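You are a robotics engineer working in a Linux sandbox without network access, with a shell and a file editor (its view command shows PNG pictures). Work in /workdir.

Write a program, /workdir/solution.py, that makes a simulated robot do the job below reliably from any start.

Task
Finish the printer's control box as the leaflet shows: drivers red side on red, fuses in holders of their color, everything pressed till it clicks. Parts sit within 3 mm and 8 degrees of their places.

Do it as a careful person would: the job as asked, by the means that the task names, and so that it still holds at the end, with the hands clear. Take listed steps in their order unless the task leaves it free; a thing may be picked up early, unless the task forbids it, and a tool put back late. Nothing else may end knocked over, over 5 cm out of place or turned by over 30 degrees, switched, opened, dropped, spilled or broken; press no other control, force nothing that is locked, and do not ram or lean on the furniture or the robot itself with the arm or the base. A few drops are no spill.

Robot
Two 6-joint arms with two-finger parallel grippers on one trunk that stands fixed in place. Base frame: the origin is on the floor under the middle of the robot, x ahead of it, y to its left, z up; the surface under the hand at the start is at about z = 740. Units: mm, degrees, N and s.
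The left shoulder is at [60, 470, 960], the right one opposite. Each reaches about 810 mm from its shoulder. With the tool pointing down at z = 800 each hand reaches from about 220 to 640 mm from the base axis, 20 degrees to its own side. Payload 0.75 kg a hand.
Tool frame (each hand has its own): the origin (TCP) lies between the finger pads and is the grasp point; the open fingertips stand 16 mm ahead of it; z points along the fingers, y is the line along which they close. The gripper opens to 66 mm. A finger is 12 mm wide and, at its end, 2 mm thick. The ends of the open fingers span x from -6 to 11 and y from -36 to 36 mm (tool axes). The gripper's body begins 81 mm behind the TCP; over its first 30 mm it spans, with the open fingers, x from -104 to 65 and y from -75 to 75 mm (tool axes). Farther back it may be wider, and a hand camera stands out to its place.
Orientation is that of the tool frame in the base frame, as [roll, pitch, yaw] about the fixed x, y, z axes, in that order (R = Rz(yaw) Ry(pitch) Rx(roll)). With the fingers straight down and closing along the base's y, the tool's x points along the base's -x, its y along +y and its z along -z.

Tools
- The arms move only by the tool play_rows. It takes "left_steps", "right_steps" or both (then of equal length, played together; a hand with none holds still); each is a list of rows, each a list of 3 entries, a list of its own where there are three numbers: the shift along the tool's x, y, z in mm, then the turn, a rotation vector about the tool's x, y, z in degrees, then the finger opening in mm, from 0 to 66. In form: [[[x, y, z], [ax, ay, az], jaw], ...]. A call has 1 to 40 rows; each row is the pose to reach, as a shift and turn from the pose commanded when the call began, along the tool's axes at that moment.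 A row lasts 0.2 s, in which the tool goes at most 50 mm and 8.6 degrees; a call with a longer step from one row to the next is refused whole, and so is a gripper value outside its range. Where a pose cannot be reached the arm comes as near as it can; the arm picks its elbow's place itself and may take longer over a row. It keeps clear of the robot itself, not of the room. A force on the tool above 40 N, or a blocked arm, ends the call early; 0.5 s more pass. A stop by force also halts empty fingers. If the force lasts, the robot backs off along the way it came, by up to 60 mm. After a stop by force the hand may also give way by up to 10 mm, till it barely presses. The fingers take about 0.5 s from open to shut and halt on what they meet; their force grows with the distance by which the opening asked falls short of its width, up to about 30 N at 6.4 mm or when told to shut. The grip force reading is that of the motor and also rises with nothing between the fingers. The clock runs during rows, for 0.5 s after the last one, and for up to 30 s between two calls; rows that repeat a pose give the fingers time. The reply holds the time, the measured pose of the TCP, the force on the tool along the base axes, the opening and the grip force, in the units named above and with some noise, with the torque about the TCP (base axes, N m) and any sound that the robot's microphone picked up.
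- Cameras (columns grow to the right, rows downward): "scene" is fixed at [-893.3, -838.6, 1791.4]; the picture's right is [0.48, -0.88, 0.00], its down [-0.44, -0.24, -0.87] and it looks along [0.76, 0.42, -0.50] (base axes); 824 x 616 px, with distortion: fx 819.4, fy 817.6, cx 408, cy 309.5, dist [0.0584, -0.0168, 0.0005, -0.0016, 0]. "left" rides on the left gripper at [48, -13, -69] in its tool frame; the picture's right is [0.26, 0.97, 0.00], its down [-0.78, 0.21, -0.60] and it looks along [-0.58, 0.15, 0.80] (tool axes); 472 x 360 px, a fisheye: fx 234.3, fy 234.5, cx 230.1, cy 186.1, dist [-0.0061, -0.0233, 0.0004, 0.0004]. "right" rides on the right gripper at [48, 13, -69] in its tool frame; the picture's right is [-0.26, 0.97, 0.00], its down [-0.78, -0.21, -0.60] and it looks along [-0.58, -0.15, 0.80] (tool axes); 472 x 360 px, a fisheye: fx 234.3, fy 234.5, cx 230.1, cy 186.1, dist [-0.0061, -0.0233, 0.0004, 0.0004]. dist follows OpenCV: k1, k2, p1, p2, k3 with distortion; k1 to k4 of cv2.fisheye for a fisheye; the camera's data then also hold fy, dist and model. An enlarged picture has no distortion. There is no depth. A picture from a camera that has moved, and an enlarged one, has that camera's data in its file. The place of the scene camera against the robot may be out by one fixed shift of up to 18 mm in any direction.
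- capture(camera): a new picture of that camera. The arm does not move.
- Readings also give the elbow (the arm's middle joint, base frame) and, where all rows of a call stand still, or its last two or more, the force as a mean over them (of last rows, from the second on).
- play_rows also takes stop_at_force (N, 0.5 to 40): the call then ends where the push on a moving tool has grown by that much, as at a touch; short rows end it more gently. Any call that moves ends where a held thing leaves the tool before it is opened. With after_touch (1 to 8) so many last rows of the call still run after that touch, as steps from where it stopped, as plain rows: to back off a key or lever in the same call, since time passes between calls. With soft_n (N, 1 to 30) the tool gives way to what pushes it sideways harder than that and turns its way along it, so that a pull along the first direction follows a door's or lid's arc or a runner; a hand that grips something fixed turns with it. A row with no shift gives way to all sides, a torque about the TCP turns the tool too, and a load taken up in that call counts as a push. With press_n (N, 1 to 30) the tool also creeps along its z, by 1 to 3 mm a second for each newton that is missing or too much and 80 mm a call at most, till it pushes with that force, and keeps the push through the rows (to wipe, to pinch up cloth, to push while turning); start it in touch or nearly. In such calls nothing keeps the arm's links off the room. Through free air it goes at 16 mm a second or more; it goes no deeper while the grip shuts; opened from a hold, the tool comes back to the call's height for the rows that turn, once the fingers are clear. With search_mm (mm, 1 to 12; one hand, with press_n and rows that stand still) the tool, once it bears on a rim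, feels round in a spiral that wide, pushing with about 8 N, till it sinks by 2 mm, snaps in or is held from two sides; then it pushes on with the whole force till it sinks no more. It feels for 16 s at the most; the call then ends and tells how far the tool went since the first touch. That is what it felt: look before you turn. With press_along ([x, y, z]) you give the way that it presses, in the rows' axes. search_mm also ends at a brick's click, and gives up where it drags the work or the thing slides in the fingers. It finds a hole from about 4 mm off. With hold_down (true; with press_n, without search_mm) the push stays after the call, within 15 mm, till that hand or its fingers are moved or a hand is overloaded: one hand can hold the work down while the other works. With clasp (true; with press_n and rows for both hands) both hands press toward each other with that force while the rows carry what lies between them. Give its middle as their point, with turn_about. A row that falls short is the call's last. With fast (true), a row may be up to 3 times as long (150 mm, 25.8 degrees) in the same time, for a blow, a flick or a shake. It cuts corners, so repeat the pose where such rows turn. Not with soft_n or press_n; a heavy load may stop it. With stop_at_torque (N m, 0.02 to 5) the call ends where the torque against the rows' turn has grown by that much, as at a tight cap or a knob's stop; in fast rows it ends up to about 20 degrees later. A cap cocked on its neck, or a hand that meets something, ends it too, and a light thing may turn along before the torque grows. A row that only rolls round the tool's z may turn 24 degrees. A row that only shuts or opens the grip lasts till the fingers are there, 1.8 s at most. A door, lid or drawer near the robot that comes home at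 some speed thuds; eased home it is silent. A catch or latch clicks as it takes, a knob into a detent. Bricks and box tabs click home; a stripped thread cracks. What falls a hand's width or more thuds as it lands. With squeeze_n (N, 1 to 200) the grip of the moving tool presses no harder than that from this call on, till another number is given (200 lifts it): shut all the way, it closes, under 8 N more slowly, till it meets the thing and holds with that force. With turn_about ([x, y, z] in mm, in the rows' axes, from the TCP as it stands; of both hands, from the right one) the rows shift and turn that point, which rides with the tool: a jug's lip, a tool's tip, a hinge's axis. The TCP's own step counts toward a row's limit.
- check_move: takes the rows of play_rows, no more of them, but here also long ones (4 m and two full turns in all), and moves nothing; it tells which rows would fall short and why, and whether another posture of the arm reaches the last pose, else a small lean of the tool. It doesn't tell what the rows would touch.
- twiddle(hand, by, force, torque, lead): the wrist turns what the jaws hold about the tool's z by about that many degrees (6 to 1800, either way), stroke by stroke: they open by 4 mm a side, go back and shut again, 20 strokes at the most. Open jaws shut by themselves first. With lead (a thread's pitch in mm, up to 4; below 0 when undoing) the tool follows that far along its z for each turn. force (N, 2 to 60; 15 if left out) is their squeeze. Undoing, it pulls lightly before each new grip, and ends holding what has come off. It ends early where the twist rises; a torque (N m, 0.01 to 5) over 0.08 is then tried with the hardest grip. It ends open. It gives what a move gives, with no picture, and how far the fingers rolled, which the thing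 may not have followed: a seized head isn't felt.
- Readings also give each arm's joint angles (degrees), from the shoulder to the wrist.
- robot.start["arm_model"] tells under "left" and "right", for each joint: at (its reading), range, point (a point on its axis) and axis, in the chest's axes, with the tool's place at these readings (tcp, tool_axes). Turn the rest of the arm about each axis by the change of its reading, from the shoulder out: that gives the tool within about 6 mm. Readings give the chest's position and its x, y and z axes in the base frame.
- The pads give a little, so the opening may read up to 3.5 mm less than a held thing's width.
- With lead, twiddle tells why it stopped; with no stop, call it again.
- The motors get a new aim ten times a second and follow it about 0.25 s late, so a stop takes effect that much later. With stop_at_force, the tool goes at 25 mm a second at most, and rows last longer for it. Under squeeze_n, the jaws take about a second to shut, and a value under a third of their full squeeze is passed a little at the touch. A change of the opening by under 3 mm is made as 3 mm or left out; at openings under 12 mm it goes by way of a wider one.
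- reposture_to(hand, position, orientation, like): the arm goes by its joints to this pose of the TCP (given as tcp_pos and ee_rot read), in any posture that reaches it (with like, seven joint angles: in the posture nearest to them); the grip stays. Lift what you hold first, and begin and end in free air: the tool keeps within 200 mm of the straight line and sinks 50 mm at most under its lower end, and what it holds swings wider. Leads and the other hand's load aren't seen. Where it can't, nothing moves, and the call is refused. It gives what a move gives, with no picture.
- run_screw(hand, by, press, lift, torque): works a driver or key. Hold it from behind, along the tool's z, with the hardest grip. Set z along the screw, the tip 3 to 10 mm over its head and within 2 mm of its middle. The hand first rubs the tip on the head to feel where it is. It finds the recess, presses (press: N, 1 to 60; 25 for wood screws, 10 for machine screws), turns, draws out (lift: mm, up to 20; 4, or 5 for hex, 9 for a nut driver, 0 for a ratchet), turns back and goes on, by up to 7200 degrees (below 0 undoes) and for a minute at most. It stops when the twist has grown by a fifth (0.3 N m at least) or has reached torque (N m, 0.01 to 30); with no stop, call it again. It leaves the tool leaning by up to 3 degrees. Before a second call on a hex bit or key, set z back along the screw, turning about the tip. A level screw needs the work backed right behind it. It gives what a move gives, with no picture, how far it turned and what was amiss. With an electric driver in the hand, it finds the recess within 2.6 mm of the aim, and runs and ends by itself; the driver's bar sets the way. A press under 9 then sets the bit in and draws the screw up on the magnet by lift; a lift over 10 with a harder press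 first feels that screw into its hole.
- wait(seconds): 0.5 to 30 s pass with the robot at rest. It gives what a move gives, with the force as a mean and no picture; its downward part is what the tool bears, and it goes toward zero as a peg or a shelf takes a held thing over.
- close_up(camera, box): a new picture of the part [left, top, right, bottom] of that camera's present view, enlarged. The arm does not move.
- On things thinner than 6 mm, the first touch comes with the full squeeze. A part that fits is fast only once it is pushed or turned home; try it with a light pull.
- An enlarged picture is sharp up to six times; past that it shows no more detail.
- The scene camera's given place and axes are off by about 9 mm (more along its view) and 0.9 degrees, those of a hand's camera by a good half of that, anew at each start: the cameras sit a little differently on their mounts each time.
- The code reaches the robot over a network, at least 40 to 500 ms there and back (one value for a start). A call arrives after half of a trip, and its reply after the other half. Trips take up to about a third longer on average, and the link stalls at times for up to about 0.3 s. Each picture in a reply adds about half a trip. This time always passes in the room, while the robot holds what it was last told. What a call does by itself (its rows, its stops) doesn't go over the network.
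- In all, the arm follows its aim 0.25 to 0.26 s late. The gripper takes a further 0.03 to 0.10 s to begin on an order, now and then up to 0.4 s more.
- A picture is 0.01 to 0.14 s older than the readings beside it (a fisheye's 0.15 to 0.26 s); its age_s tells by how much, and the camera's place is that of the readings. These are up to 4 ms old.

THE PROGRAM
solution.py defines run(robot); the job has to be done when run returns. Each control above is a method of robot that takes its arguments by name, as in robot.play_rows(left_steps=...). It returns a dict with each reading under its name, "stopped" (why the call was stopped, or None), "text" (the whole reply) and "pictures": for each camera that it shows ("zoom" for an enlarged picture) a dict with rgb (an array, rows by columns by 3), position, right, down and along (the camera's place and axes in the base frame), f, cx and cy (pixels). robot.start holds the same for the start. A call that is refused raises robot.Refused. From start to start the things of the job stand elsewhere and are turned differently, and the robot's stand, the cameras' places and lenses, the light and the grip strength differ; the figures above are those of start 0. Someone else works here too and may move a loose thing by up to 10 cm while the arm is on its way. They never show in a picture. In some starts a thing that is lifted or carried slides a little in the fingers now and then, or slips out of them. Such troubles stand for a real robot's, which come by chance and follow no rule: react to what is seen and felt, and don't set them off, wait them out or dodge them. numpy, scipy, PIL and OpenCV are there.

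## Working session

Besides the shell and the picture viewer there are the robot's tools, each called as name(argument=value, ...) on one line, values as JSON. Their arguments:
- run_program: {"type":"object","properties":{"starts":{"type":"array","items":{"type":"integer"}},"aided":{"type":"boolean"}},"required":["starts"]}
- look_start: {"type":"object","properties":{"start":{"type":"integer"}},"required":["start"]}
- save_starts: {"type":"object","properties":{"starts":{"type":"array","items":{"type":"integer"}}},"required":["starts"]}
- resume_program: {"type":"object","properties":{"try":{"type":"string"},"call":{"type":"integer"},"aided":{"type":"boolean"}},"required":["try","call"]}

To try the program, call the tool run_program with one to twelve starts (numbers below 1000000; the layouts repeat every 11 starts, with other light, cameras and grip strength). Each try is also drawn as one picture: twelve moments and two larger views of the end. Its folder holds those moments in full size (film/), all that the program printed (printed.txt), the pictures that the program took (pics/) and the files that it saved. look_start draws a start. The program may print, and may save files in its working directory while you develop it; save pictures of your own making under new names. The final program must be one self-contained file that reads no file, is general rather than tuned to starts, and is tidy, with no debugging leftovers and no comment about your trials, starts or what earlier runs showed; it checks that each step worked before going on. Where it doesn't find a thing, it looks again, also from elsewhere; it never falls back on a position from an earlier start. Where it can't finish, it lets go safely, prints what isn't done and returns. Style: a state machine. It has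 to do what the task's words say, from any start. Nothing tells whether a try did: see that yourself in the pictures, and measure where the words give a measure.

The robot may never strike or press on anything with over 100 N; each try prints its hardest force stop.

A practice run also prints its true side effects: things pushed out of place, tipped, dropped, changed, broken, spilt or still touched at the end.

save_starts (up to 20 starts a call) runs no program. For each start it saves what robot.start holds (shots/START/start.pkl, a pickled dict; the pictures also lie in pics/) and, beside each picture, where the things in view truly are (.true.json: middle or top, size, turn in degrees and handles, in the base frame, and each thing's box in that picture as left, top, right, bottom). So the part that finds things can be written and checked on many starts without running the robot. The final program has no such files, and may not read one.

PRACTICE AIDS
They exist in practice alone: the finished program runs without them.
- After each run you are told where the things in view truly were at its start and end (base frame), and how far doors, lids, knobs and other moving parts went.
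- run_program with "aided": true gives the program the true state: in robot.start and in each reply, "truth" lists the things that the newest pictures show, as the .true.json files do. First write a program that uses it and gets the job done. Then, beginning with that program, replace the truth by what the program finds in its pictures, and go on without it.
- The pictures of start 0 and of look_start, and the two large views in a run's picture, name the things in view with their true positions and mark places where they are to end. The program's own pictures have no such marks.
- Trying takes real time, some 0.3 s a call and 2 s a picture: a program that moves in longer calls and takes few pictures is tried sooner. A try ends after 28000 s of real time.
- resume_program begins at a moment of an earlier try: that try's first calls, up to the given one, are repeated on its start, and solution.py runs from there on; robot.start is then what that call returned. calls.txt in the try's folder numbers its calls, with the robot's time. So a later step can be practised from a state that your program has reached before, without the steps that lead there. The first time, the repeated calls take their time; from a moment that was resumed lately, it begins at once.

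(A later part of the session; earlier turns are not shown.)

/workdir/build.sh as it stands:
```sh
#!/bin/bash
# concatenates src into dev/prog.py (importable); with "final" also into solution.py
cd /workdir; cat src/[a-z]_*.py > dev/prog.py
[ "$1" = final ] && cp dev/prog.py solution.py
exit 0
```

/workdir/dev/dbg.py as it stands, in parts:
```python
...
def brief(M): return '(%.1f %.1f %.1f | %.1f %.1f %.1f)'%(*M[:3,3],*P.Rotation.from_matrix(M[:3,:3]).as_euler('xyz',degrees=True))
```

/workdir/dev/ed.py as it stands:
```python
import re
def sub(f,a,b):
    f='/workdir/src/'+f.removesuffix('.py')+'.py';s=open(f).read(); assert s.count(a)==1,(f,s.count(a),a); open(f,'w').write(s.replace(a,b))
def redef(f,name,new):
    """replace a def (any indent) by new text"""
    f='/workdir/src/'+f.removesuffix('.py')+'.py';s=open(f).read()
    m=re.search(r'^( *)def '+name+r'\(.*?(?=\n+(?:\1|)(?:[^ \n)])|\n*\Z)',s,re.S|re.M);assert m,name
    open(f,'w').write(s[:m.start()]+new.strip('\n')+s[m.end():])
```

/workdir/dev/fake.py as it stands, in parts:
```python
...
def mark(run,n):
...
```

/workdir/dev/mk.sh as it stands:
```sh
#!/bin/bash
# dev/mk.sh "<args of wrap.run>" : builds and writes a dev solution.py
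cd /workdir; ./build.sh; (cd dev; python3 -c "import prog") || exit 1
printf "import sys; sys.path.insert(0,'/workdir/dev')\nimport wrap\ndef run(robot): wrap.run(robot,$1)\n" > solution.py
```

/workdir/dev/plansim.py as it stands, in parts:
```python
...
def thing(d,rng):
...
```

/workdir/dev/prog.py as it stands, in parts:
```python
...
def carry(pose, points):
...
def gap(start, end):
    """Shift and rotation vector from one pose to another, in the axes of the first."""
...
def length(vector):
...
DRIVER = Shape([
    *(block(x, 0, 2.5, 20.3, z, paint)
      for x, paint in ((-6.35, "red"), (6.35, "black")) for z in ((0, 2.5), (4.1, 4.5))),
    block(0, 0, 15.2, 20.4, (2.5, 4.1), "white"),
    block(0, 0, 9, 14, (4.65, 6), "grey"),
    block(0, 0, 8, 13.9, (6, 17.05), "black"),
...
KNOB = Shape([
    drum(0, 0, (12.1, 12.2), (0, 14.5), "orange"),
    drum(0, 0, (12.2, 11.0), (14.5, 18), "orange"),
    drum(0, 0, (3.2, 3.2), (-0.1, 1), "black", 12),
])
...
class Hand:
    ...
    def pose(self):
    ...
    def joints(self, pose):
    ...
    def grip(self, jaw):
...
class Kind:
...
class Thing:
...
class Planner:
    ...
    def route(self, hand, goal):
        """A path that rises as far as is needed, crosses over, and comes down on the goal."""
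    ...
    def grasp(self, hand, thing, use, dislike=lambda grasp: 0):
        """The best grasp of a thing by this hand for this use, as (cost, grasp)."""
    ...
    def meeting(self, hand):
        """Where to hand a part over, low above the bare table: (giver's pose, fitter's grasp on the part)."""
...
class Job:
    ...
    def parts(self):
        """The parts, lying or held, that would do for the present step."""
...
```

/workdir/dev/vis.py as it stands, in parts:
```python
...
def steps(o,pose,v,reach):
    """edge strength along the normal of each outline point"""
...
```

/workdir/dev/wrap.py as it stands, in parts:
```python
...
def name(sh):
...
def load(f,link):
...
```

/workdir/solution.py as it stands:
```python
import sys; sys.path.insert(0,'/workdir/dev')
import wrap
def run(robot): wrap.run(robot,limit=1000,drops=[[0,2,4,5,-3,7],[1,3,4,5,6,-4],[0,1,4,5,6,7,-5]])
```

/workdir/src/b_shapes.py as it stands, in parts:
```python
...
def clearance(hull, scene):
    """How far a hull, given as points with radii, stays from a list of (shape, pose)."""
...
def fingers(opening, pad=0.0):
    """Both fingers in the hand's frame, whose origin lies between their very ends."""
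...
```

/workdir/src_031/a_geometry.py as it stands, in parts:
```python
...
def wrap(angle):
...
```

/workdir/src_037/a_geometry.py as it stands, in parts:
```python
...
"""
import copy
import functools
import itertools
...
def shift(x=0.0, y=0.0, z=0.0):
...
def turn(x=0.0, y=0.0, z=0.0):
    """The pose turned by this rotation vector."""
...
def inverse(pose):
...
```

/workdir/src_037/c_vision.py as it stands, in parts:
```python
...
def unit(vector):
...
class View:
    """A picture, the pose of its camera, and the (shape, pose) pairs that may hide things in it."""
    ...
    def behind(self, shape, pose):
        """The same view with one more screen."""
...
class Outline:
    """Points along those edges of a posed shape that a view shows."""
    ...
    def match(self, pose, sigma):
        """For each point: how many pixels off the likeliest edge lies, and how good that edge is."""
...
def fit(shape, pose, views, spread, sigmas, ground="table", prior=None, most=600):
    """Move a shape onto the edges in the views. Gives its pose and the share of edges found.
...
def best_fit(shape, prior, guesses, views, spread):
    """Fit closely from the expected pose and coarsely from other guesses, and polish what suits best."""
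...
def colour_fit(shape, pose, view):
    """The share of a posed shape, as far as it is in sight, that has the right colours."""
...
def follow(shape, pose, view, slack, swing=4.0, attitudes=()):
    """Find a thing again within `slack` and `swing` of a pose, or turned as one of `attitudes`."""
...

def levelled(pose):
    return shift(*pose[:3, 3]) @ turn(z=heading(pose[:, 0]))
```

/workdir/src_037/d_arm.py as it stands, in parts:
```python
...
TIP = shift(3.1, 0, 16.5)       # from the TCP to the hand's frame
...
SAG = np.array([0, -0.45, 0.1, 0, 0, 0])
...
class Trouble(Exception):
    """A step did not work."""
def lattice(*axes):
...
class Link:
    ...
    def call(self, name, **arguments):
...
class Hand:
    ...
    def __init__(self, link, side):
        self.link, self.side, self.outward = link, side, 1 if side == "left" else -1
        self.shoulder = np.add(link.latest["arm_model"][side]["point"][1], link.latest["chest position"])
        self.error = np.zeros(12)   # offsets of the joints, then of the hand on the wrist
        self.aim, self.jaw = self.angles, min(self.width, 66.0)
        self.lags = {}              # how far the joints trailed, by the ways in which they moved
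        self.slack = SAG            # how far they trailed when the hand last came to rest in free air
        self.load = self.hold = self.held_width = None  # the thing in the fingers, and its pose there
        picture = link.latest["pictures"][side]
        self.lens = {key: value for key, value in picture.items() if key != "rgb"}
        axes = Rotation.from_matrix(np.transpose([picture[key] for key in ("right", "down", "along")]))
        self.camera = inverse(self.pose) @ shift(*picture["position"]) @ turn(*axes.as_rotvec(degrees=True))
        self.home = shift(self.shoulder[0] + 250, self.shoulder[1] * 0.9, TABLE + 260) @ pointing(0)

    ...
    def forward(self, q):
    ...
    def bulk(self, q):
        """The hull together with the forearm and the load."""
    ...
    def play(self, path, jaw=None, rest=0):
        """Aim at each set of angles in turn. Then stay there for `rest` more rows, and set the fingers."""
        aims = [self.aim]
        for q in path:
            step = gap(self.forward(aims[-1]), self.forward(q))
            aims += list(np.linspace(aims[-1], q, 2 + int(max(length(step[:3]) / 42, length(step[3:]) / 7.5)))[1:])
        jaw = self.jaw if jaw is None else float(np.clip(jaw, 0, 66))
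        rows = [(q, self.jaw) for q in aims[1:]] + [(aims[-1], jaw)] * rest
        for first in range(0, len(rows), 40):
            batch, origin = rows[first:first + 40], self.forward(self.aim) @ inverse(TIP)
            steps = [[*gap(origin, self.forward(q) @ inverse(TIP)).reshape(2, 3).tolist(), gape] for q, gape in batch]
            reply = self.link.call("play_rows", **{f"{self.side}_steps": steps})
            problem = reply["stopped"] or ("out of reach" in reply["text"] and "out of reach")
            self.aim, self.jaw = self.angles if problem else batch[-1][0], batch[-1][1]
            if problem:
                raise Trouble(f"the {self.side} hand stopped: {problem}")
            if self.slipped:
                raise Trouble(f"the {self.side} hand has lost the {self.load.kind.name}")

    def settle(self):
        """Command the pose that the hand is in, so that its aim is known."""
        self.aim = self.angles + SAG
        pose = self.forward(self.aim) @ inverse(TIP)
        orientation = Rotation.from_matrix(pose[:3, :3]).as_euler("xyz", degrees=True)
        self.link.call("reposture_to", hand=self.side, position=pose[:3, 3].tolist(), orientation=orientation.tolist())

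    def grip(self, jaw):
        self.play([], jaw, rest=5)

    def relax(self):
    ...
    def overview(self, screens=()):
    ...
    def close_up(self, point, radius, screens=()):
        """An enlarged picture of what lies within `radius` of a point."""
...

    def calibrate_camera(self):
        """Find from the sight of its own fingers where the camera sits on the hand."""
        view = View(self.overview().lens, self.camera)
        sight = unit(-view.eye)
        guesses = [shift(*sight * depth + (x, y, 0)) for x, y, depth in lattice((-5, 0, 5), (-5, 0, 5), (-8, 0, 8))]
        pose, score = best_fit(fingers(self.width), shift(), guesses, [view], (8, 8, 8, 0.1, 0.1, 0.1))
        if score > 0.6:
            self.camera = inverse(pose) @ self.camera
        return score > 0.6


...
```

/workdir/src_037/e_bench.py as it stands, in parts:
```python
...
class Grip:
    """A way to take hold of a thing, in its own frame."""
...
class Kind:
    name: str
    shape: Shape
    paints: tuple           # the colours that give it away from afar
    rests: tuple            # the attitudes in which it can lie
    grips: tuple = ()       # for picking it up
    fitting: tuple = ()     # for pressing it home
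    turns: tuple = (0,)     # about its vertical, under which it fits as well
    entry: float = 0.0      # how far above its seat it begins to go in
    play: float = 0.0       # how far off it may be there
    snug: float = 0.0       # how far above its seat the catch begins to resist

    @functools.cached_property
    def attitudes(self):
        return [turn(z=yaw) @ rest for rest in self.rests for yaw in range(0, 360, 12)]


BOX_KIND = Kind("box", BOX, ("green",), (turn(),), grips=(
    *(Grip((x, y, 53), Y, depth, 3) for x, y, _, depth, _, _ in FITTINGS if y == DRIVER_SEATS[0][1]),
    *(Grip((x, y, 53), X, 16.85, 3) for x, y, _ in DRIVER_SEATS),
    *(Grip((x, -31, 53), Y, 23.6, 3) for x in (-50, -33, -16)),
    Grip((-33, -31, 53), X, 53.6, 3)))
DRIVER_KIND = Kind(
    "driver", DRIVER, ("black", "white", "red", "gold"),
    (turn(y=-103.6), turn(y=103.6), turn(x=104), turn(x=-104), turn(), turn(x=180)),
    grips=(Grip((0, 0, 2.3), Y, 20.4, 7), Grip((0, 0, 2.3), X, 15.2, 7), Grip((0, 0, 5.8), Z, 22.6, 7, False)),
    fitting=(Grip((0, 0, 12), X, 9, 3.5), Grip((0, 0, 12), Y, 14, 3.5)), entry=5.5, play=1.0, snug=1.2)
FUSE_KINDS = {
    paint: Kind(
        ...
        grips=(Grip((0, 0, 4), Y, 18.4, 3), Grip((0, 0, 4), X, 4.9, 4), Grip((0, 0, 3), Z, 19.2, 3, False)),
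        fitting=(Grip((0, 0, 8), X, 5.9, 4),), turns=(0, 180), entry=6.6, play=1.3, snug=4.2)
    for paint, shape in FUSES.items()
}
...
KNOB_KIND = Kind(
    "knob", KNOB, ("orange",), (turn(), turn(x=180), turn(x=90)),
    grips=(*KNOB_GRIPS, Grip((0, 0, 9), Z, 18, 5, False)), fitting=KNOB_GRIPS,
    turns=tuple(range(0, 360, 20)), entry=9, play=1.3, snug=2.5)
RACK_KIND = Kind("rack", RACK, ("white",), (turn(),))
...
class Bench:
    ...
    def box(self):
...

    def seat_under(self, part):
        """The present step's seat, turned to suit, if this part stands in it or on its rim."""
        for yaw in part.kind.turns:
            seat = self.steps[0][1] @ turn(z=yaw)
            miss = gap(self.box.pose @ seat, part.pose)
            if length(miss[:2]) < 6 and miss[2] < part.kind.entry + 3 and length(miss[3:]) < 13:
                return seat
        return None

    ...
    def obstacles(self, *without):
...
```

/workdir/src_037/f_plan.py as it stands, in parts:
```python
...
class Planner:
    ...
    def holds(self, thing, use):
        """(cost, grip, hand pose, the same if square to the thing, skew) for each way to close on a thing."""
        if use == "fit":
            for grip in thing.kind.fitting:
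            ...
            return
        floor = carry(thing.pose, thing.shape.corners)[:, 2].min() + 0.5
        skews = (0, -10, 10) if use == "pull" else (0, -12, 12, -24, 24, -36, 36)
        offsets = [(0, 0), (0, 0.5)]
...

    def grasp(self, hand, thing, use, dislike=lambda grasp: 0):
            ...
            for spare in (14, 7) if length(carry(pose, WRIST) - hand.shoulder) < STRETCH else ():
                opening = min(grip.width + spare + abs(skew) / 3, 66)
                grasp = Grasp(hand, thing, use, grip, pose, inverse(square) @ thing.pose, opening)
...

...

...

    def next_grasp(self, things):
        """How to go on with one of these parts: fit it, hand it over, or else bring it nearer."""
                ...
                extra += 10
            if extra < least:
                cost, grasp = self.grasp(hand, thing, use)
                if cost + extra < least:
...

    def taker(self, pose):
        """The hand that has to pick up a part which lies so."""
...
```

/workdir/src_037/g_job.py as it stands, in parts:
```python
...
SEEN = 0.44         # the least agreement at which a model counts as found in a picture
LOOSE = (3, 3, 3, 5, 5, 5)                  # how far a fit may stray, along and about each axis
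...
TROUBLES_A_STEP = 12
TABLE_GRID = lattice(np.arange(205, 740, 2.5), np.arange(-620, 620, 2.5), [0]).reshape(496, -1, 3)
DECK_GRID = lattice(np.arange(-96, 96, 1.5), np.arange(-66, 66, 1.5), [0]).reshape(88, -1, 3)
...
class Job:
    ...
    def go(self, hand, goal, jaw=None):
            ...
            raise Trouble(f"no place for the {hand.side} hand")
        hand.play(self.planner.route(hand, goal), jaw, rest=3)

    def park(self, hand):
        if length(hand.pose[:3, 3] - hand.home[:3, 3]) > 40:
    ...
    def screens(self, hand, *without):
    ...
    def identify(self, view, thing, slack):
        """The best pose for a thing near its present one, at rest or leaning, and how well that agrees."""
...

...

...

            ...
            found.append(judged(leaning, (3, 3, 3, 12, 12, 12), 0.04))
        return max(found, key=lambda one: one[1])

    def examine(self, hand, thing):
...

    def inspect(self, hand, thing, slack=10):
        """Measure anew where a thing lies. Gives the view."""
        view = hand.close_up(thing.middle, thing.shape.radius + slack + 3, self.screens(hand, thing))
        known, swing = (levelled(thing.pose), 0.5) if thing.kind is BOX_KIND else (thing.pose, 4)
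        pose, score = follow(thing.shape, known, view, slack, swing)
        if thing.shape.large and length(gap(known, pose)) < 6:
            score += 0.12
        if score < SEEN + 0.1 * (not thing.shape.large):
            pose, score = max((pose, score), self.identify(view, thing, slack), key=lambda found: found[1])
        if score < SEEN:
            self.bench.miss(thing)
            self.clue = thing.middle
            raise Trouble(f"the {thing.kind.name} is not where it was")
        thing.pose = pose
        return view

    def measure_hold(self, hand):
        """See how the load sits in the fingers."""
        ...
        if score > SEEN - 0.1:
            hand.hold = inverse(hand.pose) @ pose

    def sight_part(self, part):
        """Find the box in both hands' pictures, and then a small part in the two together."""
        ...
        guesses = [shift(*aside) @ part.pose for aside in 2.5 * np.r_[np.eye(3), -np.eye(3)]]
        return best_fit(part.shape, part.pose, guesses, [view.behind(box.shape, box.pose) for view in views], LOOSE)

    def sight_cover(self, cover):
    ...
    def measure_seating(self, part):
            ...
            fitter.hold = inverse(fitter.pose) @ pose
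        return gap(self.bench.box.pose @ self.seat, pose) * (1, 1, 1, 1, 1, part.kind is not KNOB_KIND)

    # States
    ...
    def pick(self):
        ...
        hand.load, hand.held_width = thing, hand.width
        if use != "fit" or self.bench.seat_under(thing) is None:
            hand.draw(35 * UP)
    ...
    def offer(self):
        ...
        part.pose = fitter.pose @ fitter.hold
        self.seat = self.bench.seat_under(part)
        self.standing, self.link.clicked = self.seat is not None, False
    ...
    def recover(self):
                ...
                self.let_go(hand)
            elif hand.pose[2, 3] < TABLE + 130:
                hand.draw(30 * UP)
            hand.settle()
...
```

```bash
cd /workdir/dev; python3 - <<'E'
from ed import sub,redef
sub('../src/f_plan.py','''skews = (0, -10, 10) if use == "pull" else (0, -12, 12, -24, 24, -36, 36)''','''skews = {"pull": (-10, 0, 10), "pass": range(-36, 37, 12), "move": range(-48, 49, 12)}[use]''')
sub('../src/f_plan.py','''min(grip.width + spare + abs(skew) / 3, 66)''','''min(grip.width + spare + min(abs(skew) / 3, 8), 66)''')
E
cd ..; ./build.sh; cd dev; cat > t_51.py <<'E'
import sys,time,numpy as np,fake,prog as P
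for m in(538,545,564):
    job,st,L=fake.mark('037_start51',m);B=job.bench;pl=job.planner;pl.unrest=.1
    t=time.time();g=pl.next_grasp(job.parts())
    print(m,st,g and (g.hand.side,g.use,g.opening,g.grip.width,fake.brief(g.pose),P.length(P.gap(g.thing.pose,g.pose@g.hold)[3:])),time.time()-t)
E
OMP_NUM_THREADS=1 python3 t_51.py; cd /workdir; f(){ grep -v "glide\|line_up\|push\|sight_part\|^CHOOSE\|^RECOVER\|^PLAN" runs/037_start$1/log.txt | cut -c1-110 | sed 's/ real[0-9]*//; s/ F \[.*//' ; }; f 52 | grep -n "INJECT\|^!!\|RELEASE" | tr '\n' ';' | cut -c1-900; f 52 | grep -B12 -A8 -m1 "TRUE stepper driver \[ *19[0-9]"
```

```text
538 recover None 2.956390380859375e-05
545 recover None 4.315376281738281e-05
564 recover None 2.9087066650390625e-05
73:   INJECT drop driver [-4.9  0.1] z 11;75:!! align: the right hand has lost the driver;187:RELEASE c313 t680;212:RELEASE c357 t792;229:   INJECT drop driver [ 0.3 -5.6] z 15;231:!! align: the right hand has lost the driver;326:RELEASE c547 t1176;383:!! Not found: driver.;437:!! Not found: driver.;494:!! Not found: driver.;552:!! Not found: driver.;611:!! Not found: driver.;
   close_on c115 left miss [ 0.3 -1.1  0.6 -0.   0.2  0.2] w 19.5
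   #39 c117 measure_hold DRIVER 0.47 (517.2 207.5 773.6 | -171.0 -82.5 78.2)
   measure_hold (-1.9 -0.0 -7.8 | -2.6 81.6 -2.8) w 19.5
HAND_OVER c117 t277
   #40 c121 hand_over DRIVER 0.66 (378.8 162.6 796.3 | 1.4 -46.8 81.6)
   close_on c127 right miss [-0.9 -0.2  1.   0.1  0.   0.2] w 8.0
   #41 c130 measure_hold DRIVER 0.67 (375.3 166.0 795.2 | 4.1 -47.1 81.2)
   measure_hold (1.8 0.3 9.4 | -177.8 0.2 90.1) w 8.0
OFFER c130 t315
   #42 c134 inspect BOX+ 0.68 (381.1 -148.4 737.6 | 0.1 -0.2 3.8)
ALIGN c134 t333
   INJECT drop driver [-4.9  0.1] z 11
   TRUE stepper driver [ 192. -169.  747.] yaw 13.0 tilt 104
!! align: the right hand has lost the driver
SEARCH c142 t348
   #43 c145 inspect BOX+ 0.72 (379.8 -146.0 740.4 | 0.0 0.6 3.9)
   #44 c146 identify DRIVER 0.23 (480.7 -97.0 745.0 | 0.1 -1.4 -11.7)
   #45 c146 identify DRIVER 0.13 (476.0 -106.0 751.1 | 76.8 26.9 162.5)
   #46 c147 identify DRIVER -0.02 (442.2 -135.2 800.9 | -105.9 2.5 104.9)
   #47 c147 identify DRIVER -0.03 (441.5 -143.4 794.8 | -78.8 -18.0 10.0)
   #48 c148 identify DRIVER -0.05 (389.9 -128.9 803.1 | 102.6 0.5 -72.9)
```

```bash
cd /workdir/dev; python3 - <<'E'
from ed import sub,redef
A='../src/d_arm.py';G='../src/g_job.py';C='../src/c_vision.py';Bn='../src/e_bench.py'
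sub('../src/a_geometry.py','import copy\n','import contextlib\nimport copy\n')
redef(A,'calibrate_camera','''    def calibrate_camera(self):
        """Find from the sight of its own fingers where the camera sits on the hand. Tells whether that is sure."""
        view = View(self.overview().lens, self.camera)
        sight = unit(-view.eye)
        guesses = [shift(*sight * depth + (x, y, 0)) for x, y, depth in lattice((-6, 0, 6), (-6, 0, 6), (-9, 0, 9))]
        pose, score = best_fit(fingers(self.width), shift(), guesses, [view], (8, 8, 8, 0.6, 0.6, 0.6))
        if score > 0.5:
            self.camera = inverse(pose) @ self.camera
        return score > 0.75
''')
redef(A,'settle','''    def settle(self):
        """If the aim is not known, command the pose that the hand is in. That is refused near the other hand."""
        if self.adrift:
            aim = self.angles + SAG
            pose = self.forward(aim) @ inverse(TIP)
            tilt = Rotation.from_matrix(pose[:3, :3]).as_euler("xyz", degrees=True)
            with contextlib.suppress(Trouble):
                self.link.call("reposture_to", hand=self.side, position=pose[:3, 3].tolist(), orientation=tilt.tolist())
                self.aim, self.adrift = aim, False
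''')
sub(A,'''        self.lags = {} ''','''        self.adrift = True          # whether the aim is only guessed, as after a stop
        self.lags = {} ''')
sub(A,'''            if problem:
                raise''','''            if problem:
                self.adrift = True
                raise''')
sub(G,'''        hand.play(self.planner.route(hand, goal), jaw, rest=3)
''','''        hand.play(self.planner.route(hand, goal), jaw, rest=3)
        hand.settle()
''')
sub(G,'''            elif hand.pose[2, 3] < TABLE + 130:
''','''            elif clearance(hand.bulk(hand.angles), self.bench.obstacles() + [TABLE_TOP]) < 12:
''')
sub(G,'np.arange(205, 740, 2.5), np.arange(-620, 620, 2.5), [0]).reshape(496','np.arange(185, 740, 2.5), np.arange(-620, 620, 2.5), [0]).reshape(496')
sub(C,'''def levelled(pose):''','''def likelier(shape, pose, twin, views, margin):
    """A pose, or else its look-alike `twin` if that explains the edges and colours better by this margin."""
    def weighed(start):
        found = fit(shape, start, views, (1, 1, 1, 3, 3, 3), (4, 2.5, 1.2), "any", most=400)[0]
        outlines = [Outline(shape, found, view, "any", 1500) for view in views]
        edges = sum((one.match(found, 3)[1] - 0.4) @ one.weight for one in outlines if len(one.points))
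        colours = np.mean([colour_fit(shape, found, view) for view in views])
        return edges, sum(one.weight.sum() for one in outlines), colours, found

    edges, total, colours, found = zip(weighed(pose), weighed(pose @ twin))
    lead = (edges[1] - edges[0]) / (max(total) + 10) + 0.5 * (colours[1] - colours[0])
    return found[1] if lead > margin else pose


def levelled(pose):''')
sub(Bn,'''    turns: tuple = (0,) ''','''    twin: np.ndarray = None     # the turn after which it looks much the same, but doesn't fit
    turns: tuple = (0,) ''')
sub(Bn,'''Grip((0, 0, 12), Y, 14, 3.5)), entry''','''Grip((0, 0, 12), Y, 14, 3.5)),
    twin=turn(z=180), entry''')
sub(Bn,'''X, 5.9, 4),), turns=''','''X, 5.9, 4),),
        twin=shift(z=12.6) @ turn(x=180), turns=''')
sub(Bn,'''    turns=tuple(range(0, 360, 20))''','''    twin=shift(z=18) @ turn(x=180), turns=tuple(range(0, 360, 20))''')
E
cd /workdir; f(){ grep -v "glide\|line_up\|push\|sight_part\|^CHOOSE\|^RECOVER\|^PLAN\|TRUE [sc]\|measure_hold (" runs/037_start$1/log.txt | cut -c1-135 | sed 's/ real[0-9]*//' ; }; for s in 44 48 53 54; do echo "=== $s"; f $s | grep -B5 "^!!.*\(40 N\|closed to\|handed over\|left the tool\)" | grep -v "^--\|stopped stopped\|^PICK"| cut -c1-125; done | head -90
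```

```text
=== 44
   plan right fit driver (409.2 -262.2 802.1 | -179.6 -0.8 178.2) tilt 1 skew 0 w 9 23.0 slide None
   #42 c145 inspect DRIVER 0.70 (408.5 -261.6 794.9 | -0.7 0.6 88.2)
   close_on failed c151 right miss [ 0.1  0.3 -0.3  0.  -0.1 -0.3] w 8.1 F [-1.6 -0.9 -0.2] op 23
!! pick: the right hand stopped: stopped in row 1 (right hand): the force on the tool passed its limit at 40 N (the readings 
   TRUE red fuse [ 395. -147.  793.] yaw 89.0 tilt 47
   #134 c406 measure_hold FUSEr 0.39 (407.9 -149.6 788.0 | 2.2 -19.9 -82.1)
SET_DOWN c406 t1169
   TRUE red fuse [ 377. -125.  793.] yaw 94.0 tilt 47
!! set_down: the left hand stopped: stopped in row 5 (left hand): the force on the tool passed its limit at 40 N (the reading
   measure_seating c452 [-0.2 -0.1  0.1  0.   0.6  0.1] F [-0.1  0.4 -3.3] hold (-0.6 -0.2 9.0 | -179.5 -0.5 -179.9)
   plan right fit red fuse (302.1 6.1 749.2 | 179.2 -1.0 -135.9) tilt 1 skew 0 w 5.9 19.9 slide None
   #157 c455 inspect FUSEr 0.54 (295.9 14.7 745.3 | -0.6 -0.9 -45.3)
   close_on failed c461 right miss [ 1.6  0.1  0.2  0.2  0.5 -0.1] w 0.0 F [-1.6 -3.9  2.5] op 20
!! pick: the right hand closed to 0.0 mm, not 5.9 mm
   plan right fit red fuse (295.9 14.8 749.3 | -179.1 -0.6 -135.3) tilt 1 skew 0 w 5.9 19.9 slide None
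   #158 c467 inspect FUSEr 0.55 (298.1 6.7 749.1 | 2.2 7.5 -42.5)
   close_on failed c471 right miss [ 0.2  0.   1.  -0.1  0.   0.1] w 0.0 F [-0.4 -0.3  2.4] op 20
!! pick: the right hand closed to 0.0 mm, not 5.9 mm
   #188 c569 identify FUSEy 0.55 (387.6 -110.8 812.2 | 5.3 -13.3 -88.5)
   plan right fit yellow fuse (387.2 -109.8 816.1 | -166.7 5.2 -177.3) tilt 14 skew 0 w 5.9 19.9 slide None
   #189 c571 inspect FUSEy 0.63 (387.0 -102.3 801.9 | 4.8 -16.5 -85.5)
   close_on failed c576 right miss [-0.3  0.4  1.9  0.1 -0.1 -0.4] w 0.0 F [1.8 1.6 0.8] op 13
!! pick: the right hand closed to 0.0 mm, not 5.9 mm
=== 48
   TRUE yellow fuse [ 461. -138.  802.] yaw 177.0 tilt 20
   close_on c506 right miss [ 0.4  2.8  1.  -0.5 -0.2  0.1] w 15.2 F [-1.3 -0.3  3. ] op 36
   TRUE red fuse [ 435. -148.  798.] yaw -10.0 tilt 0
   TRUE yellow fuse [ 412. -193.  797.] yaw -93.0 tilt 173
!! pick: the right hand stopped: stopped in row 4 (right hand): the held thing left the tool; the commanded pose is now the m
=== 53
   #97 c251 inspect DRIVER 0.62 (561.4 108.5 750.9 | -179.5 -76.8 -141.8)
   close_on c256 left miss [-1.4  1.1  0.2 -0.1 -0.5  0.4] w 19.5 F [-9.   7.9  3. ] op 38
   #98 c258 measure_hold DRIVER 0.57 (552.1 114.4 771.8 | -156.4 -77.8 -168.3)
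HAND_OVER c258 t640
!! hand_over: the driver can't be handed over as it is held
   #189 c591 measure_hold FUSEy 0.62 (406.1 -153.4 809.3 | -178.6 -74.4 119.3)
SET_DOWN c591 t1540
   TRUE red fuse [ 406. -157.  798.] yaw -62.0 tilt 0
   TRUE yellow fuse [ 436. -135.  789.] yaw -140.0 tilt 88
!! set_down: the right hand stopped: stopped in row 6 (right hand): the held thing left the tool; the commanded pose is now t
=== 54
   TRUE red fuse [402. -99. 743.] yaw 130.0 tilt 88
   plan right fit red fuse (387.8 -91.5 756.0 | -179.8 0.2 -137.0) tilt 0 skew 0 w 5.9 19.9 slide None
   #143 c394 inspect FUSEr 0.54 (391.6 -97.5 755.1 | 7.2 6.7 -47.6)
   close_on failed c400 right miss [-2.4  1.5  0.2 -0.3 -0.5  0.2] w 0.0 F [-0.5 -0.6  1.2] op 20
!! pick: the right hand closed to 0.0 mm, not 5.9 mm
   plan right move yellow fuse (533.5 -167.5 747.3 | 176.5 0.0 -169.5) tilt 3 skew 0 w 18.4 32.4 slide None
   #177 c518 inspect FUSEy 0.60 (536.8 -167.2 746.4 | 4.0 -6.5 9.5)
   TRUE yellow fuse [ 548. -155.  743.] yaw 25.0 tilt 91
   close_on failed c521 right miss [-0.3 -0.6 -0.2  0.3 -0.1  0.3] w 0.0 F [ 1.3 -0.6  4.4] op 32
!! pick: the right hand closed to 0.0 mm, not 18.4 mm
   TRUE yellow fuse [354. -69. 744.] yaw -155.0 tilt 85
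   plan right fit yellow fuse (344.8 -69.6 748.1 | 178.9 0.9 -31.8) tilt 1 skew 0 w 5.9 19.9 slide None
   #181 c543 inspect FUSEy 0.62 (347.6 -68.9 735.2 | 2.9 0.8 59.5)
   close_on failed c549 right miss [ 0.5 -1.6 -3.6  0.7 -0.  -0.4] w 17.9 F [1.3 0.  7.9] op 20
!! pick: the right hand closed to 17.9 mm, not 5.9 mm
```

```bash
cd /workdir/dev; python3 - <<'E'
from ed import sub,redef
A='../src/d_arm.py';G='../src/g_job.py';C='../src/c_vision.py';Bn='../src/e_bench.py'
sub(Bn,'''for yaw in range(0, 360, 12)]
''','''for yaw in range(0, 360, 12)]

    def right_way(self, pose, views, margin=0.03):
        """A pose found in these views, or its look-alike if they speak for that."""
        return pose if self.twin is None else likelier(self.shape, pose, self.twin, views, margin)
''')
sub(Bn,'''    def seat_under(self, part):
        """The present step's seat, turned to suit, if this part stands in it or on its rim."""
        for yaw in part.kind.turns:
            seat = self.steps[0][1] @ turn(z=yaw)
            miss = gap(self.box.pose @ seat, part.pose)
            if length(miss[:2]) < 6 and miss[2] < part.kind.entry + 3 and length(miss[3:]) < 13:
''','''    def seat_under(self, kind, pose):
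        """The present step's seat, turned to suit, if such a part at this pose stands in it or on its rim."""
        for yaw in kind.turns if kind is self.steps[0][0] else ():
            seat = self.steps[0][1] @ turn(z=yaw)
            miss = gap(self.box.pose @ seat, pose)
            if length(miss[:2]) < 6 and miss[2] < kind.entry + 3 and length(miss[3:]) < 13:
''')
sub(G,'self.bench.seat_under(thing) is None','self.bench.seat_under(thing.kind, thing.pose) is None')
sub(G,'self.bench.seat_under(part)','self.bench.seat_under(part.kind, part.pose)')
sub(G,'''        return max(found, key=lambda one: one[1])
''','''        pose, score = max(found, key=lambda one: one[1])
        return thing.kind.right_way(pose, [view], 0) if score > SEEN else pose, score
''')
redef(G,'inspect','''    def inspect(self, hand, thing, slack=10):
        """Measure anew where a thing lies; it may have been moved, or have fallen over. Gives the view."""
        shape, kind = thing.shape, thing.kind
        view = hand.close_up(thing.middle, shape.radius + slack + 3, self.screens(hand, thing))
        known, swing = (levelled(thing.pose), 0.5) if kind is BOX_KIND else (thing.pose, 4)
        pose, score = follow(shape, known, view, slack, swing)
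        as_expected = length(gap(known, pose)) < 6 if shape.large else self.bench.seat_under(kind, pose) is not None
        pose, score = kind.right_way(pose, [view]), score + (0.15 if as_expected else 0.03)
        if score < SEEN + 0.27 * (not shape.large):
            pose, score = max((pose, score), self.identify(view, thing, slack), key=lambda found: found[1])
        if score < SEEN:
            self.bench.miss(thing)
            self.clue = thing.middle
            raise Trouble(f"the {kind.name} is not where it was")
        thing.pose = pose
        return view
''')
sub(G,'''            hand.hold = inverse(hand.pose) @ pose

    def sight_part''','''            hand.hold = inverse(hand.pose) @ hand.load.kind.right_way(pose, [view])

    def sight_part''')
sub(G,'''        return best_fit(part.shape, part.pose, guesses, [view.behind(box.shape, box.pose) for view in views], LOOSE)
''','''        views = [view.behind(box.shape, box.pose) for view in views]
        pose, score = best_fit(part.shape, part.pose, guesses, views, LOOSE)
        return pose if self.link.clicked else part.kind.right_way(pose, views), score
''')
sub(G,'''        return gap(self.bench.box.pose @ self.seat, pose) * (1, 1, 1, 1, 1, part.kind is not KNOB_KIND)
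''','''        miss = gap(self.bench.box.pose @ self.seat, pose)
        if pose[2, 2] < 0 or (abs(miss[5]) > 90 and part.kind is DRIVER_KIND):
            raise Trouble(f"the {part.kind.name} is the wrong way round")
        return miss * (1, 1, 1, 1, 1, part.kind is not KNOB_KIND)
''')
E
cd ..; ./build.sh; cd dev; cat > t_insp.py <<'E'
import glob,re,os,sys,time,numpy as np,fake,wrap,prog as P
P.recognise=wrap._r;P.follow=[c.cell_contents for c in P.follow.__closure__ if callable(c.cell_contents)][0]
for run in sys.argv[1:]:
    run='037_start'+run;log=open('../runs/%s/log.txt'%run).read().split('\n');mk=None;true=''
    for i,l in enumerate(log):
        m=re.match(r'PICK c(\d+)',l)
        if m: mk=int(m[1])
        m=re.match(r'   #(\d+) c\d+ inspect (DRIVER|FUSE.|KNOB) (\S+) (.*)',l)
        if not m or float(m[3])>.7: continue
        job,st,L=fake.mark(run,mk);fn,who,a,k,r=wrap.load('../runs/%s/rec/%s.pkl'%(run,m[1].zfill(3)),L)
        th=job.grasp.thing;h=job.grasp.hand;h.close_up=lambda *x,v=a[2]:v;t=time.time()
        S=[];I=job.identify
        job.identify=lambda *x:(S.append(I(*x)),S[-1])[1]
        try: job.inspect(h,th);d=P.gap(r[0],th.pose)
        except P.Trouble: d=np.full(6,99.)
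        if P.length(d[3:])>12 or P.length(d[:3])>3:
            tr=[x for x in log[max(0,i-40):i+4] if 'TRUE' in x and th.kind.name in x]
            print(run[9:],m[1],m[2],m[3],m[4],'->','%.2f'%(S[0][1] if S else -1),fake.brief(th.pose) if d[0]!=99 else 'LOST',re.sub(r'.*\[','[',tr[-1]) if tr else '','%.0fs'%(time.time()-t),flush=True)
E
(OMP_NUM_THREADS=1 python3 t_insp.py 44 45 46 47 48 > /tmp/f.txt 2>&1 & OMP_NUM_THREADS=1 python3 t_insp.py 49 50 51 52 53 54 > /tmp/d.txt 2>&1; wait); cat /tmp/f.txt /tmp/d.txt
```

```text
44 157 FUSEr 0.54 (295.9 14.7 745.3 | -0.6 -0.9 -45.3) -> 0.79 (298.2 13.4 745.1 | -75.2 -87.6 30.0) [284.  15. 743.] yaw 134.0 tilt 88 1s
44 158 FUSEr 0.55 (298.1 6.7 749.1 | 2.2 7.5 -42.5) -> 0.69 (305.0 2.5 744.3 | -55.2 -88.3 11.8)  2s
44 159 FUSEr 0.48 (296.8 0.9 747.5 | 2.5 6.7 -42.9) -> 0.81 (304.7 2.4 745.0 | -78.1 -86.1 34.7)  2s
44 189 FUSEy 0.63 (387.0 -102.3 801.9 | 4.8 -16.5 -85.5) -> 0.66 (391.5 -105.8 790.4 | 1.3 47.5 95.2) [ 379. -103.  793.] yaw 94.0 tilt 47 11s
44 190 FUSEy 0.47 (386.9 -99.5 800.7 | 6.4 -15.6 -84.3) -> 0.66 (391.7 -105.9 790.3 | 1.1 47.4 95.0) [ 379. -103.  793.] yaw 94.0 tilt 47 10s
44 196 FUSEy 0.49 (321.1 -483.8 740.8 | 1.2 1.5 150.3) -> 0.80 (327.1 -490.8 743.8 | 69.4 -87.1 -99.4) [ 313. -488.  743.] yaw 150.0 tilt 88 1s
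45 207 KNOB 0.50 (326.0 -50.0 832.7 | 90.2 1.2 -80.3) -> 0.56 (325.9 -50.0 832.5 | -90.3 -1.4 99.7) [319. -46. 830.] yaw -82.0 tilt 90 13s
46 56 DRIVER -0.30 (357.2 157.6 750.5 | 178.7 -77.0 139.9) -> -0.29 LOST [ 447. -132.  798.] yaw -99.0 tilt 0 2s
46 148 FUSEr 0.64 (409.3 -221.9 788.4 | 4.7 2.0 -99.7) -> 0.70 (410.2 -223.2 798.6 | -179.2 -0.5 79.7) [ 405. -224.  796.] yaw 81.0 tilt 180 8s
46 183 FUSEr 0.33 (345.5 -479.3 745.7 | 1.1 -0.2 -147.7) -> 0.47 (346.1 -479.0 755.9 | -179.0 -1.0 37.8)  2s
46 261 FUSEr 0.32 (370.7 -338.2 745.1 | 11.4 0.2 -84.9) -> 0.64 (373.0 -337.9 752.2 | -179.1 0.0 106.0)  1s
47 148 FUSEr 0.34 (351.2 -84.3 785.3 | -14.5 -2.0 84.6) -> 0.42 LOST [346. -83. 793.] yaw 83.0 tilt 47 11s
48 189 FUSEy 0.61 (472.3 -133.5 785.8 | -3.1 -8.2 5.9) -> 0.57 (462.9 -136.3 800.1 | 17.8 -7.0 176.6) [ 461. -139.  802.] yaw 177.0 tilt 18 11s
48 193 FUSEy 0.42 (416.8 -189.9 787.4 | -32.0 -2.9 88.9) -> 0.44 (422.5 -191.6 795.5 | 169.8 -1.5 -92.0) [ 412. -193.  797.] yaw -93.0 tilt 173 12s
48 231 KNOB 0.64 (378.5 -307.5 743.7 | 1.2 -1.3 -9.3) -> 0.68 (379.0 -307.4 741.6 | 4.8 0.1 4.3)  1s
49 285 FUSEr 0.29 (321.2 -465.1 742.1 | -0.8 0.5 -70.5) -> 0.79 (324.6 -457.4 742.3 | 102.3 -88.1 -10.0)  2s
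49 320 FUSEy 0.58 (373.4 -254.8 787.7 | 3.8 1.3 -162.9) -> 0.65 (373.4 -253.1 798.2 | -179.6 -1.0 -162.6) [ 373. -254.  796.] yaw 17.0 tilt 180 11s
49 355 FUSEy 0.59 (466.7 -489.3 742.1 | -29.5 1.8 80.5) -> 0.74 (462.0 -488.8 751.7 | -179.2 -0.3 79.3)  2s
50 141 FUSEr 0.61 (288.9 167.2 742.5 | 148.5 82.3 67.3) -> 0.65 (288.3 168.3 744.2 | 43.2 -86.8 52.9) [287. 167. 743.] yaw 98.0 tilt 88 2s
53 134 FUSEr 0.47 (418.2 -132.9 791.4 | -6.9 32.0 121.8) -> 0.46 (417.6 -132.7 792.3 | 0.1 1.4 -52.9) [ 416. -132.  793.] yaw 127.0 tilt 47 12s
53 147 FUSEr 0.51 (459.4 -253.8 745.2 | 0.2 2.0 131.7) -> 0.77 (466.1 -254.2 743.2 | -111.3 -88.6 62.8) [ 462. -250.  743.] yaw 132.0 tilt 88 2s
54 23 KNOB -0.31 (491.5 -259.9 741.4 | -0.1 -1.0 -119.9) -> -0.31 LOST  2s
54 26 KNOB 0.67 (431.7 -267.6 743.6 | 2.1 -0.1 -67.9) -> 0.72 (431.3 -267.6 745.4 | -3.8 -2.5 68.4)  2s
54 143 FUSEr 0.54 (391.6 -97.5 755.1 | 7.2 6.7 -47.6) -> 0.77 (400.5 -101.8 742.2 | -109.1 -89.1 59.1) [402. -99. 743.] yaw 130.0 tilt 88 2s
54 144 FUSEr 0.46 (389.3 -104.7 751.7 | 7.6 6.3 -48.6) -> 0.79 (399.7 -102.3 743.4 | -71.4 -87.7 21.7) [402. -99. 743.] yaw 130.0 tilt 88 2s
54 177 FUSEy 0.60 (536.8 -167.2 746.4 | 4.0 -6.5 9.5) -> 0.68 (544.6 -166.2 742.2 | 19.9 -89.0 -11.4) [ 548. -155.  743.] yaw 25.0 tilt 91 7s
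54 178 FUSEy 0.61 (536.8 -159.1 745.2 | 7.8 -5.2 10.1) -> 0.74 (544.1 -158.2 742.4 | -3.2 -89.3 11.0) [ 545. -157.  743.] yaw -172.0 tilt 88 7s
54 181 FUSEy 0.62 (347.6 -68.9 735.2 | 2.9 0.8 59.5) -> 0.78 (348.9 -65.8 744.0 | -110.3 -88.0 169.0) [354. -69. 744.] yaw -155.0 tilt 85 2s
54 182 FUSEy 0.50 (346.5 -66.2 731.6 | 5.3 1.4 60.2) -> 0.78 (349.2 -64.4 743.9 | -108.5 -88.7 167.5) [354. -69. 744.] yaw -155.0 tilt 85 2s
```

```bash
cd /workdir/dev; cat > t_rest.py <<'E'
import sys,time,numpy as np,fake,prog as P
job,st,L=fake.mark('037_start51',531);B=job.bench;pl=job.planner;pl.unrest=.1
rng=np.random.default_rng(1)
for t in list(B.things):
    if t is not B.box: B.things.remove(t)
for h in job.hands: h.play([h.joints(h.home)],66)
for kind in [dict(f=P.FUSE_KINDS['red'],d=P.DRIVER_KIND,k=P.KNOB_KIND)[c] for c in sys.argv[1]]:
  B.steps=[s for s in P.STEPS if s[0] is kind]
  for rest in kind.rests:
    res=[];t0=time.time()
    for n in range(6):
        X=P.turn(z=rng.uniform(0,360))@rest@P.shift(*-kind.shape.middle)
        X=P.shift(rng.uniform(280,450),rng.uniform(-300,-20),P.TABLE-P.carry(X,kind.shape.corners)[:,2].min())@X
        th=P.Thing(kind,X,kind.shape);B.things.append(th)
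        g=pl.next_grasp([th]);B.things.remove(th);r='-' if g is None else g.use[0]
        if r=='p':
            h=g.hand;h.play([h.joints(P.shift(z=35)@g.pose)]);h.load,h.hold,h.held_width=th,g.hold,1;L.latest[h.side+'_grip_width']=g.grip.width
            r+='+' if pl.meeting(h) else 'X';h.load=None;h.play([h.joints(h.home)],66)
        res.append(r)
    print(kind.name,P.gap(P.shift(),rest)[3:],' '.join(res),'%.0fs'%(time.time()-t0),flush=True)
E
(OMP_NUM_THREADS=1 python3 t_rest.py fk > /tmp/f.txt 2>&1 & OMP_NUM_THREADS=1 python3 t_rest.py d > /tmp/d.txt 2>&1; wait); cat /tmp/f.txt /tmp/d.txt
```

```text
red fuse [  0. -88.   0.] p+ p+ p+ p+ p+ p+ 4s
red fuse [180.   0.   0.] p+ p+ p+ p+ p+ p+ 10s
red fuse [90.  0.  0.] m m m m m m 11s
red fuse [0. 0. 0.] f m m m m m 20s
knob [0. 0. 0.] m m m m f m 212s
knob [180.   0.   0.] p+ p+ p+ p+ p+ p+ 53s
knob [90.  0.  0.] p+ p+ p+ p+ p+ p+ 6s
driver [  -0.  -103.6   -0. ] p+ p+ p+ p+ p+ p+ 4s
driver [  0.  103.6   0. ] p+ p+ p+ p+ p+ p+ 3s
driver [104.   0.   0.] p+ p+ p+ p+ p+ p+ 3s
driver [-104.   -0.   -0.] p+ p+ p+ p+ p+ p+ 3s
driver [0. 0. 0.] m m m m f m 33s
driver [180.   0.   0.] p+ p+ p+ p+ p+ p+ 13s
```

```bash
cd /workdir/dev; python3 - <<'E'
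from ed import sub,redef
sub('../src/f_plan.py','''            if extra < least:
                cost, grasp''','''            if extra < least and (use == "move" or hand is self.taker(thing.pose)):
                cost, grasp''')
E
cat > t_aud.py <<'E'
import glob,numpy as np,prog as P,wrap
out={}
for f in sorted(glob.glob('../runs/037_start*/rec/*.pkl')):
    fn,who,a,k,r=wrap.load(f,None)
    if who!='audit' or fn!='best_fit': continue
    X,s=wrap._b(*a,**k);out.setdefault(f[17:19],[]).append('%s%.1f(%.2f)'%(wrap.name(a[0])[0],P.gap(a[1],X)[2],s))
for k,v in out.items(): print(k,' '.join(v))
E
cd ..; ./build.sh; cd dev; OMP_NUM_THREADS=1 python3 t_aud.py; grep -h -A7 "INJECT pop" ../runs/037_start*/log.txt | grep "heard\|INJECT" | tr '\n' ' '
```

```text
44 D2.1(0.64) D0.5(0.71) D-0.2(0.72) D0.5(0.73) D-0.2(0.58) D-0.5(0.73) D0.8(0.68) D0.0(0.64) F-0.3(0.70) F-0.2(0.42)
45 D3.2(0.65) D1.7(0.59) D0.5(0.74) D-0.1(0.72) F-0.5(0.56) F-0.4(0.47)
47 D0.3(0.66) D0.4(0.73) D0.1(0.72) D-0.2(0.79)
48 D0.4(0.63) D0.6(0.69) D0.2(0.67) D-0.1(0.73)
49 D-0.0(0.75) D-0.1(0.78) D0.0(0.73) D0.2(0.70) F-1.9(0.47) D0.5(0.76) D0.3(0.67) D0.3(0.67) D0.2(0.72)
50 D0.5(0.72) D0.4(0.69) D0.2(0.66) D0.3(0.69) F-1.3(0.61) F-1.5(0.70)
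51 D-0.2(0.68) D-0.1(0.71) D-0.4(0.71) D-0.1(0.73) D0.8(0.64) D-0.7(0.38) D-0.3(0.73) D-0.2(0.75) D-0.0(0.70) D0.2(0.67) F1.8(0.60)
53 D0.5(0.72) D0.5(0.67) D0.5(0.63) D0.3(0.73) F-1.3(0.71)
54 D0.7(0.74) D0.0(0.71) D-0.2(0.75) D-0.2(0.75)
   INJECT pop    INJECT pop    INJECT pop    INJECT pop    INJECT pop    INJECT pop    INJECT pop    INJECT pop    INJECT pop 
```

```bash
cd /workdir
dev/mk.sh "limit=900"; cd dev; OMP_NUM_THREADS=1 timeout 550 python3 plansim.py "0 5 6 7" "0" 0 2>&1 | tail -5; rm -rf ../src_038; cp -r ../src ../src_038
```

```text
               ~~~~^^^^^^^^^^^^^
  File "<string>", line 1
    0 5 6 7
      ^
SyntaxError: invalid syntax
```

```bash
cd /workdir/dev; OMP_NUM_THREADS=1 timeout 280 python3 plansim.py "[0,5]" "[0]" 0 2>&1 | tail -5 & OMP_NUM_THREADS=1 timeout 280 python3 plansim.py "[6,7]" "[0]" 0 2>&1 | tail -5; wait
```

```text
L0 s0 left 0 moves 3 t23 H[64 31 16 16] rmove:kno rmove:dri rmove:dri rpull:box
L5 s0 left 0 moves 1 t17 H[64 31 16 16] rmove:cov rpull:box
L6 s0 left 0 moves 2 t15 H[81 24 16 16] lmove:red rmove:cov
L7 s0 left 0 moves 7 t26 H[68 24 16 16] lmove:dri lpull:box lmove:dri lmove:dri lmove:red lmove:yel rmove:cov rmove:kno
```

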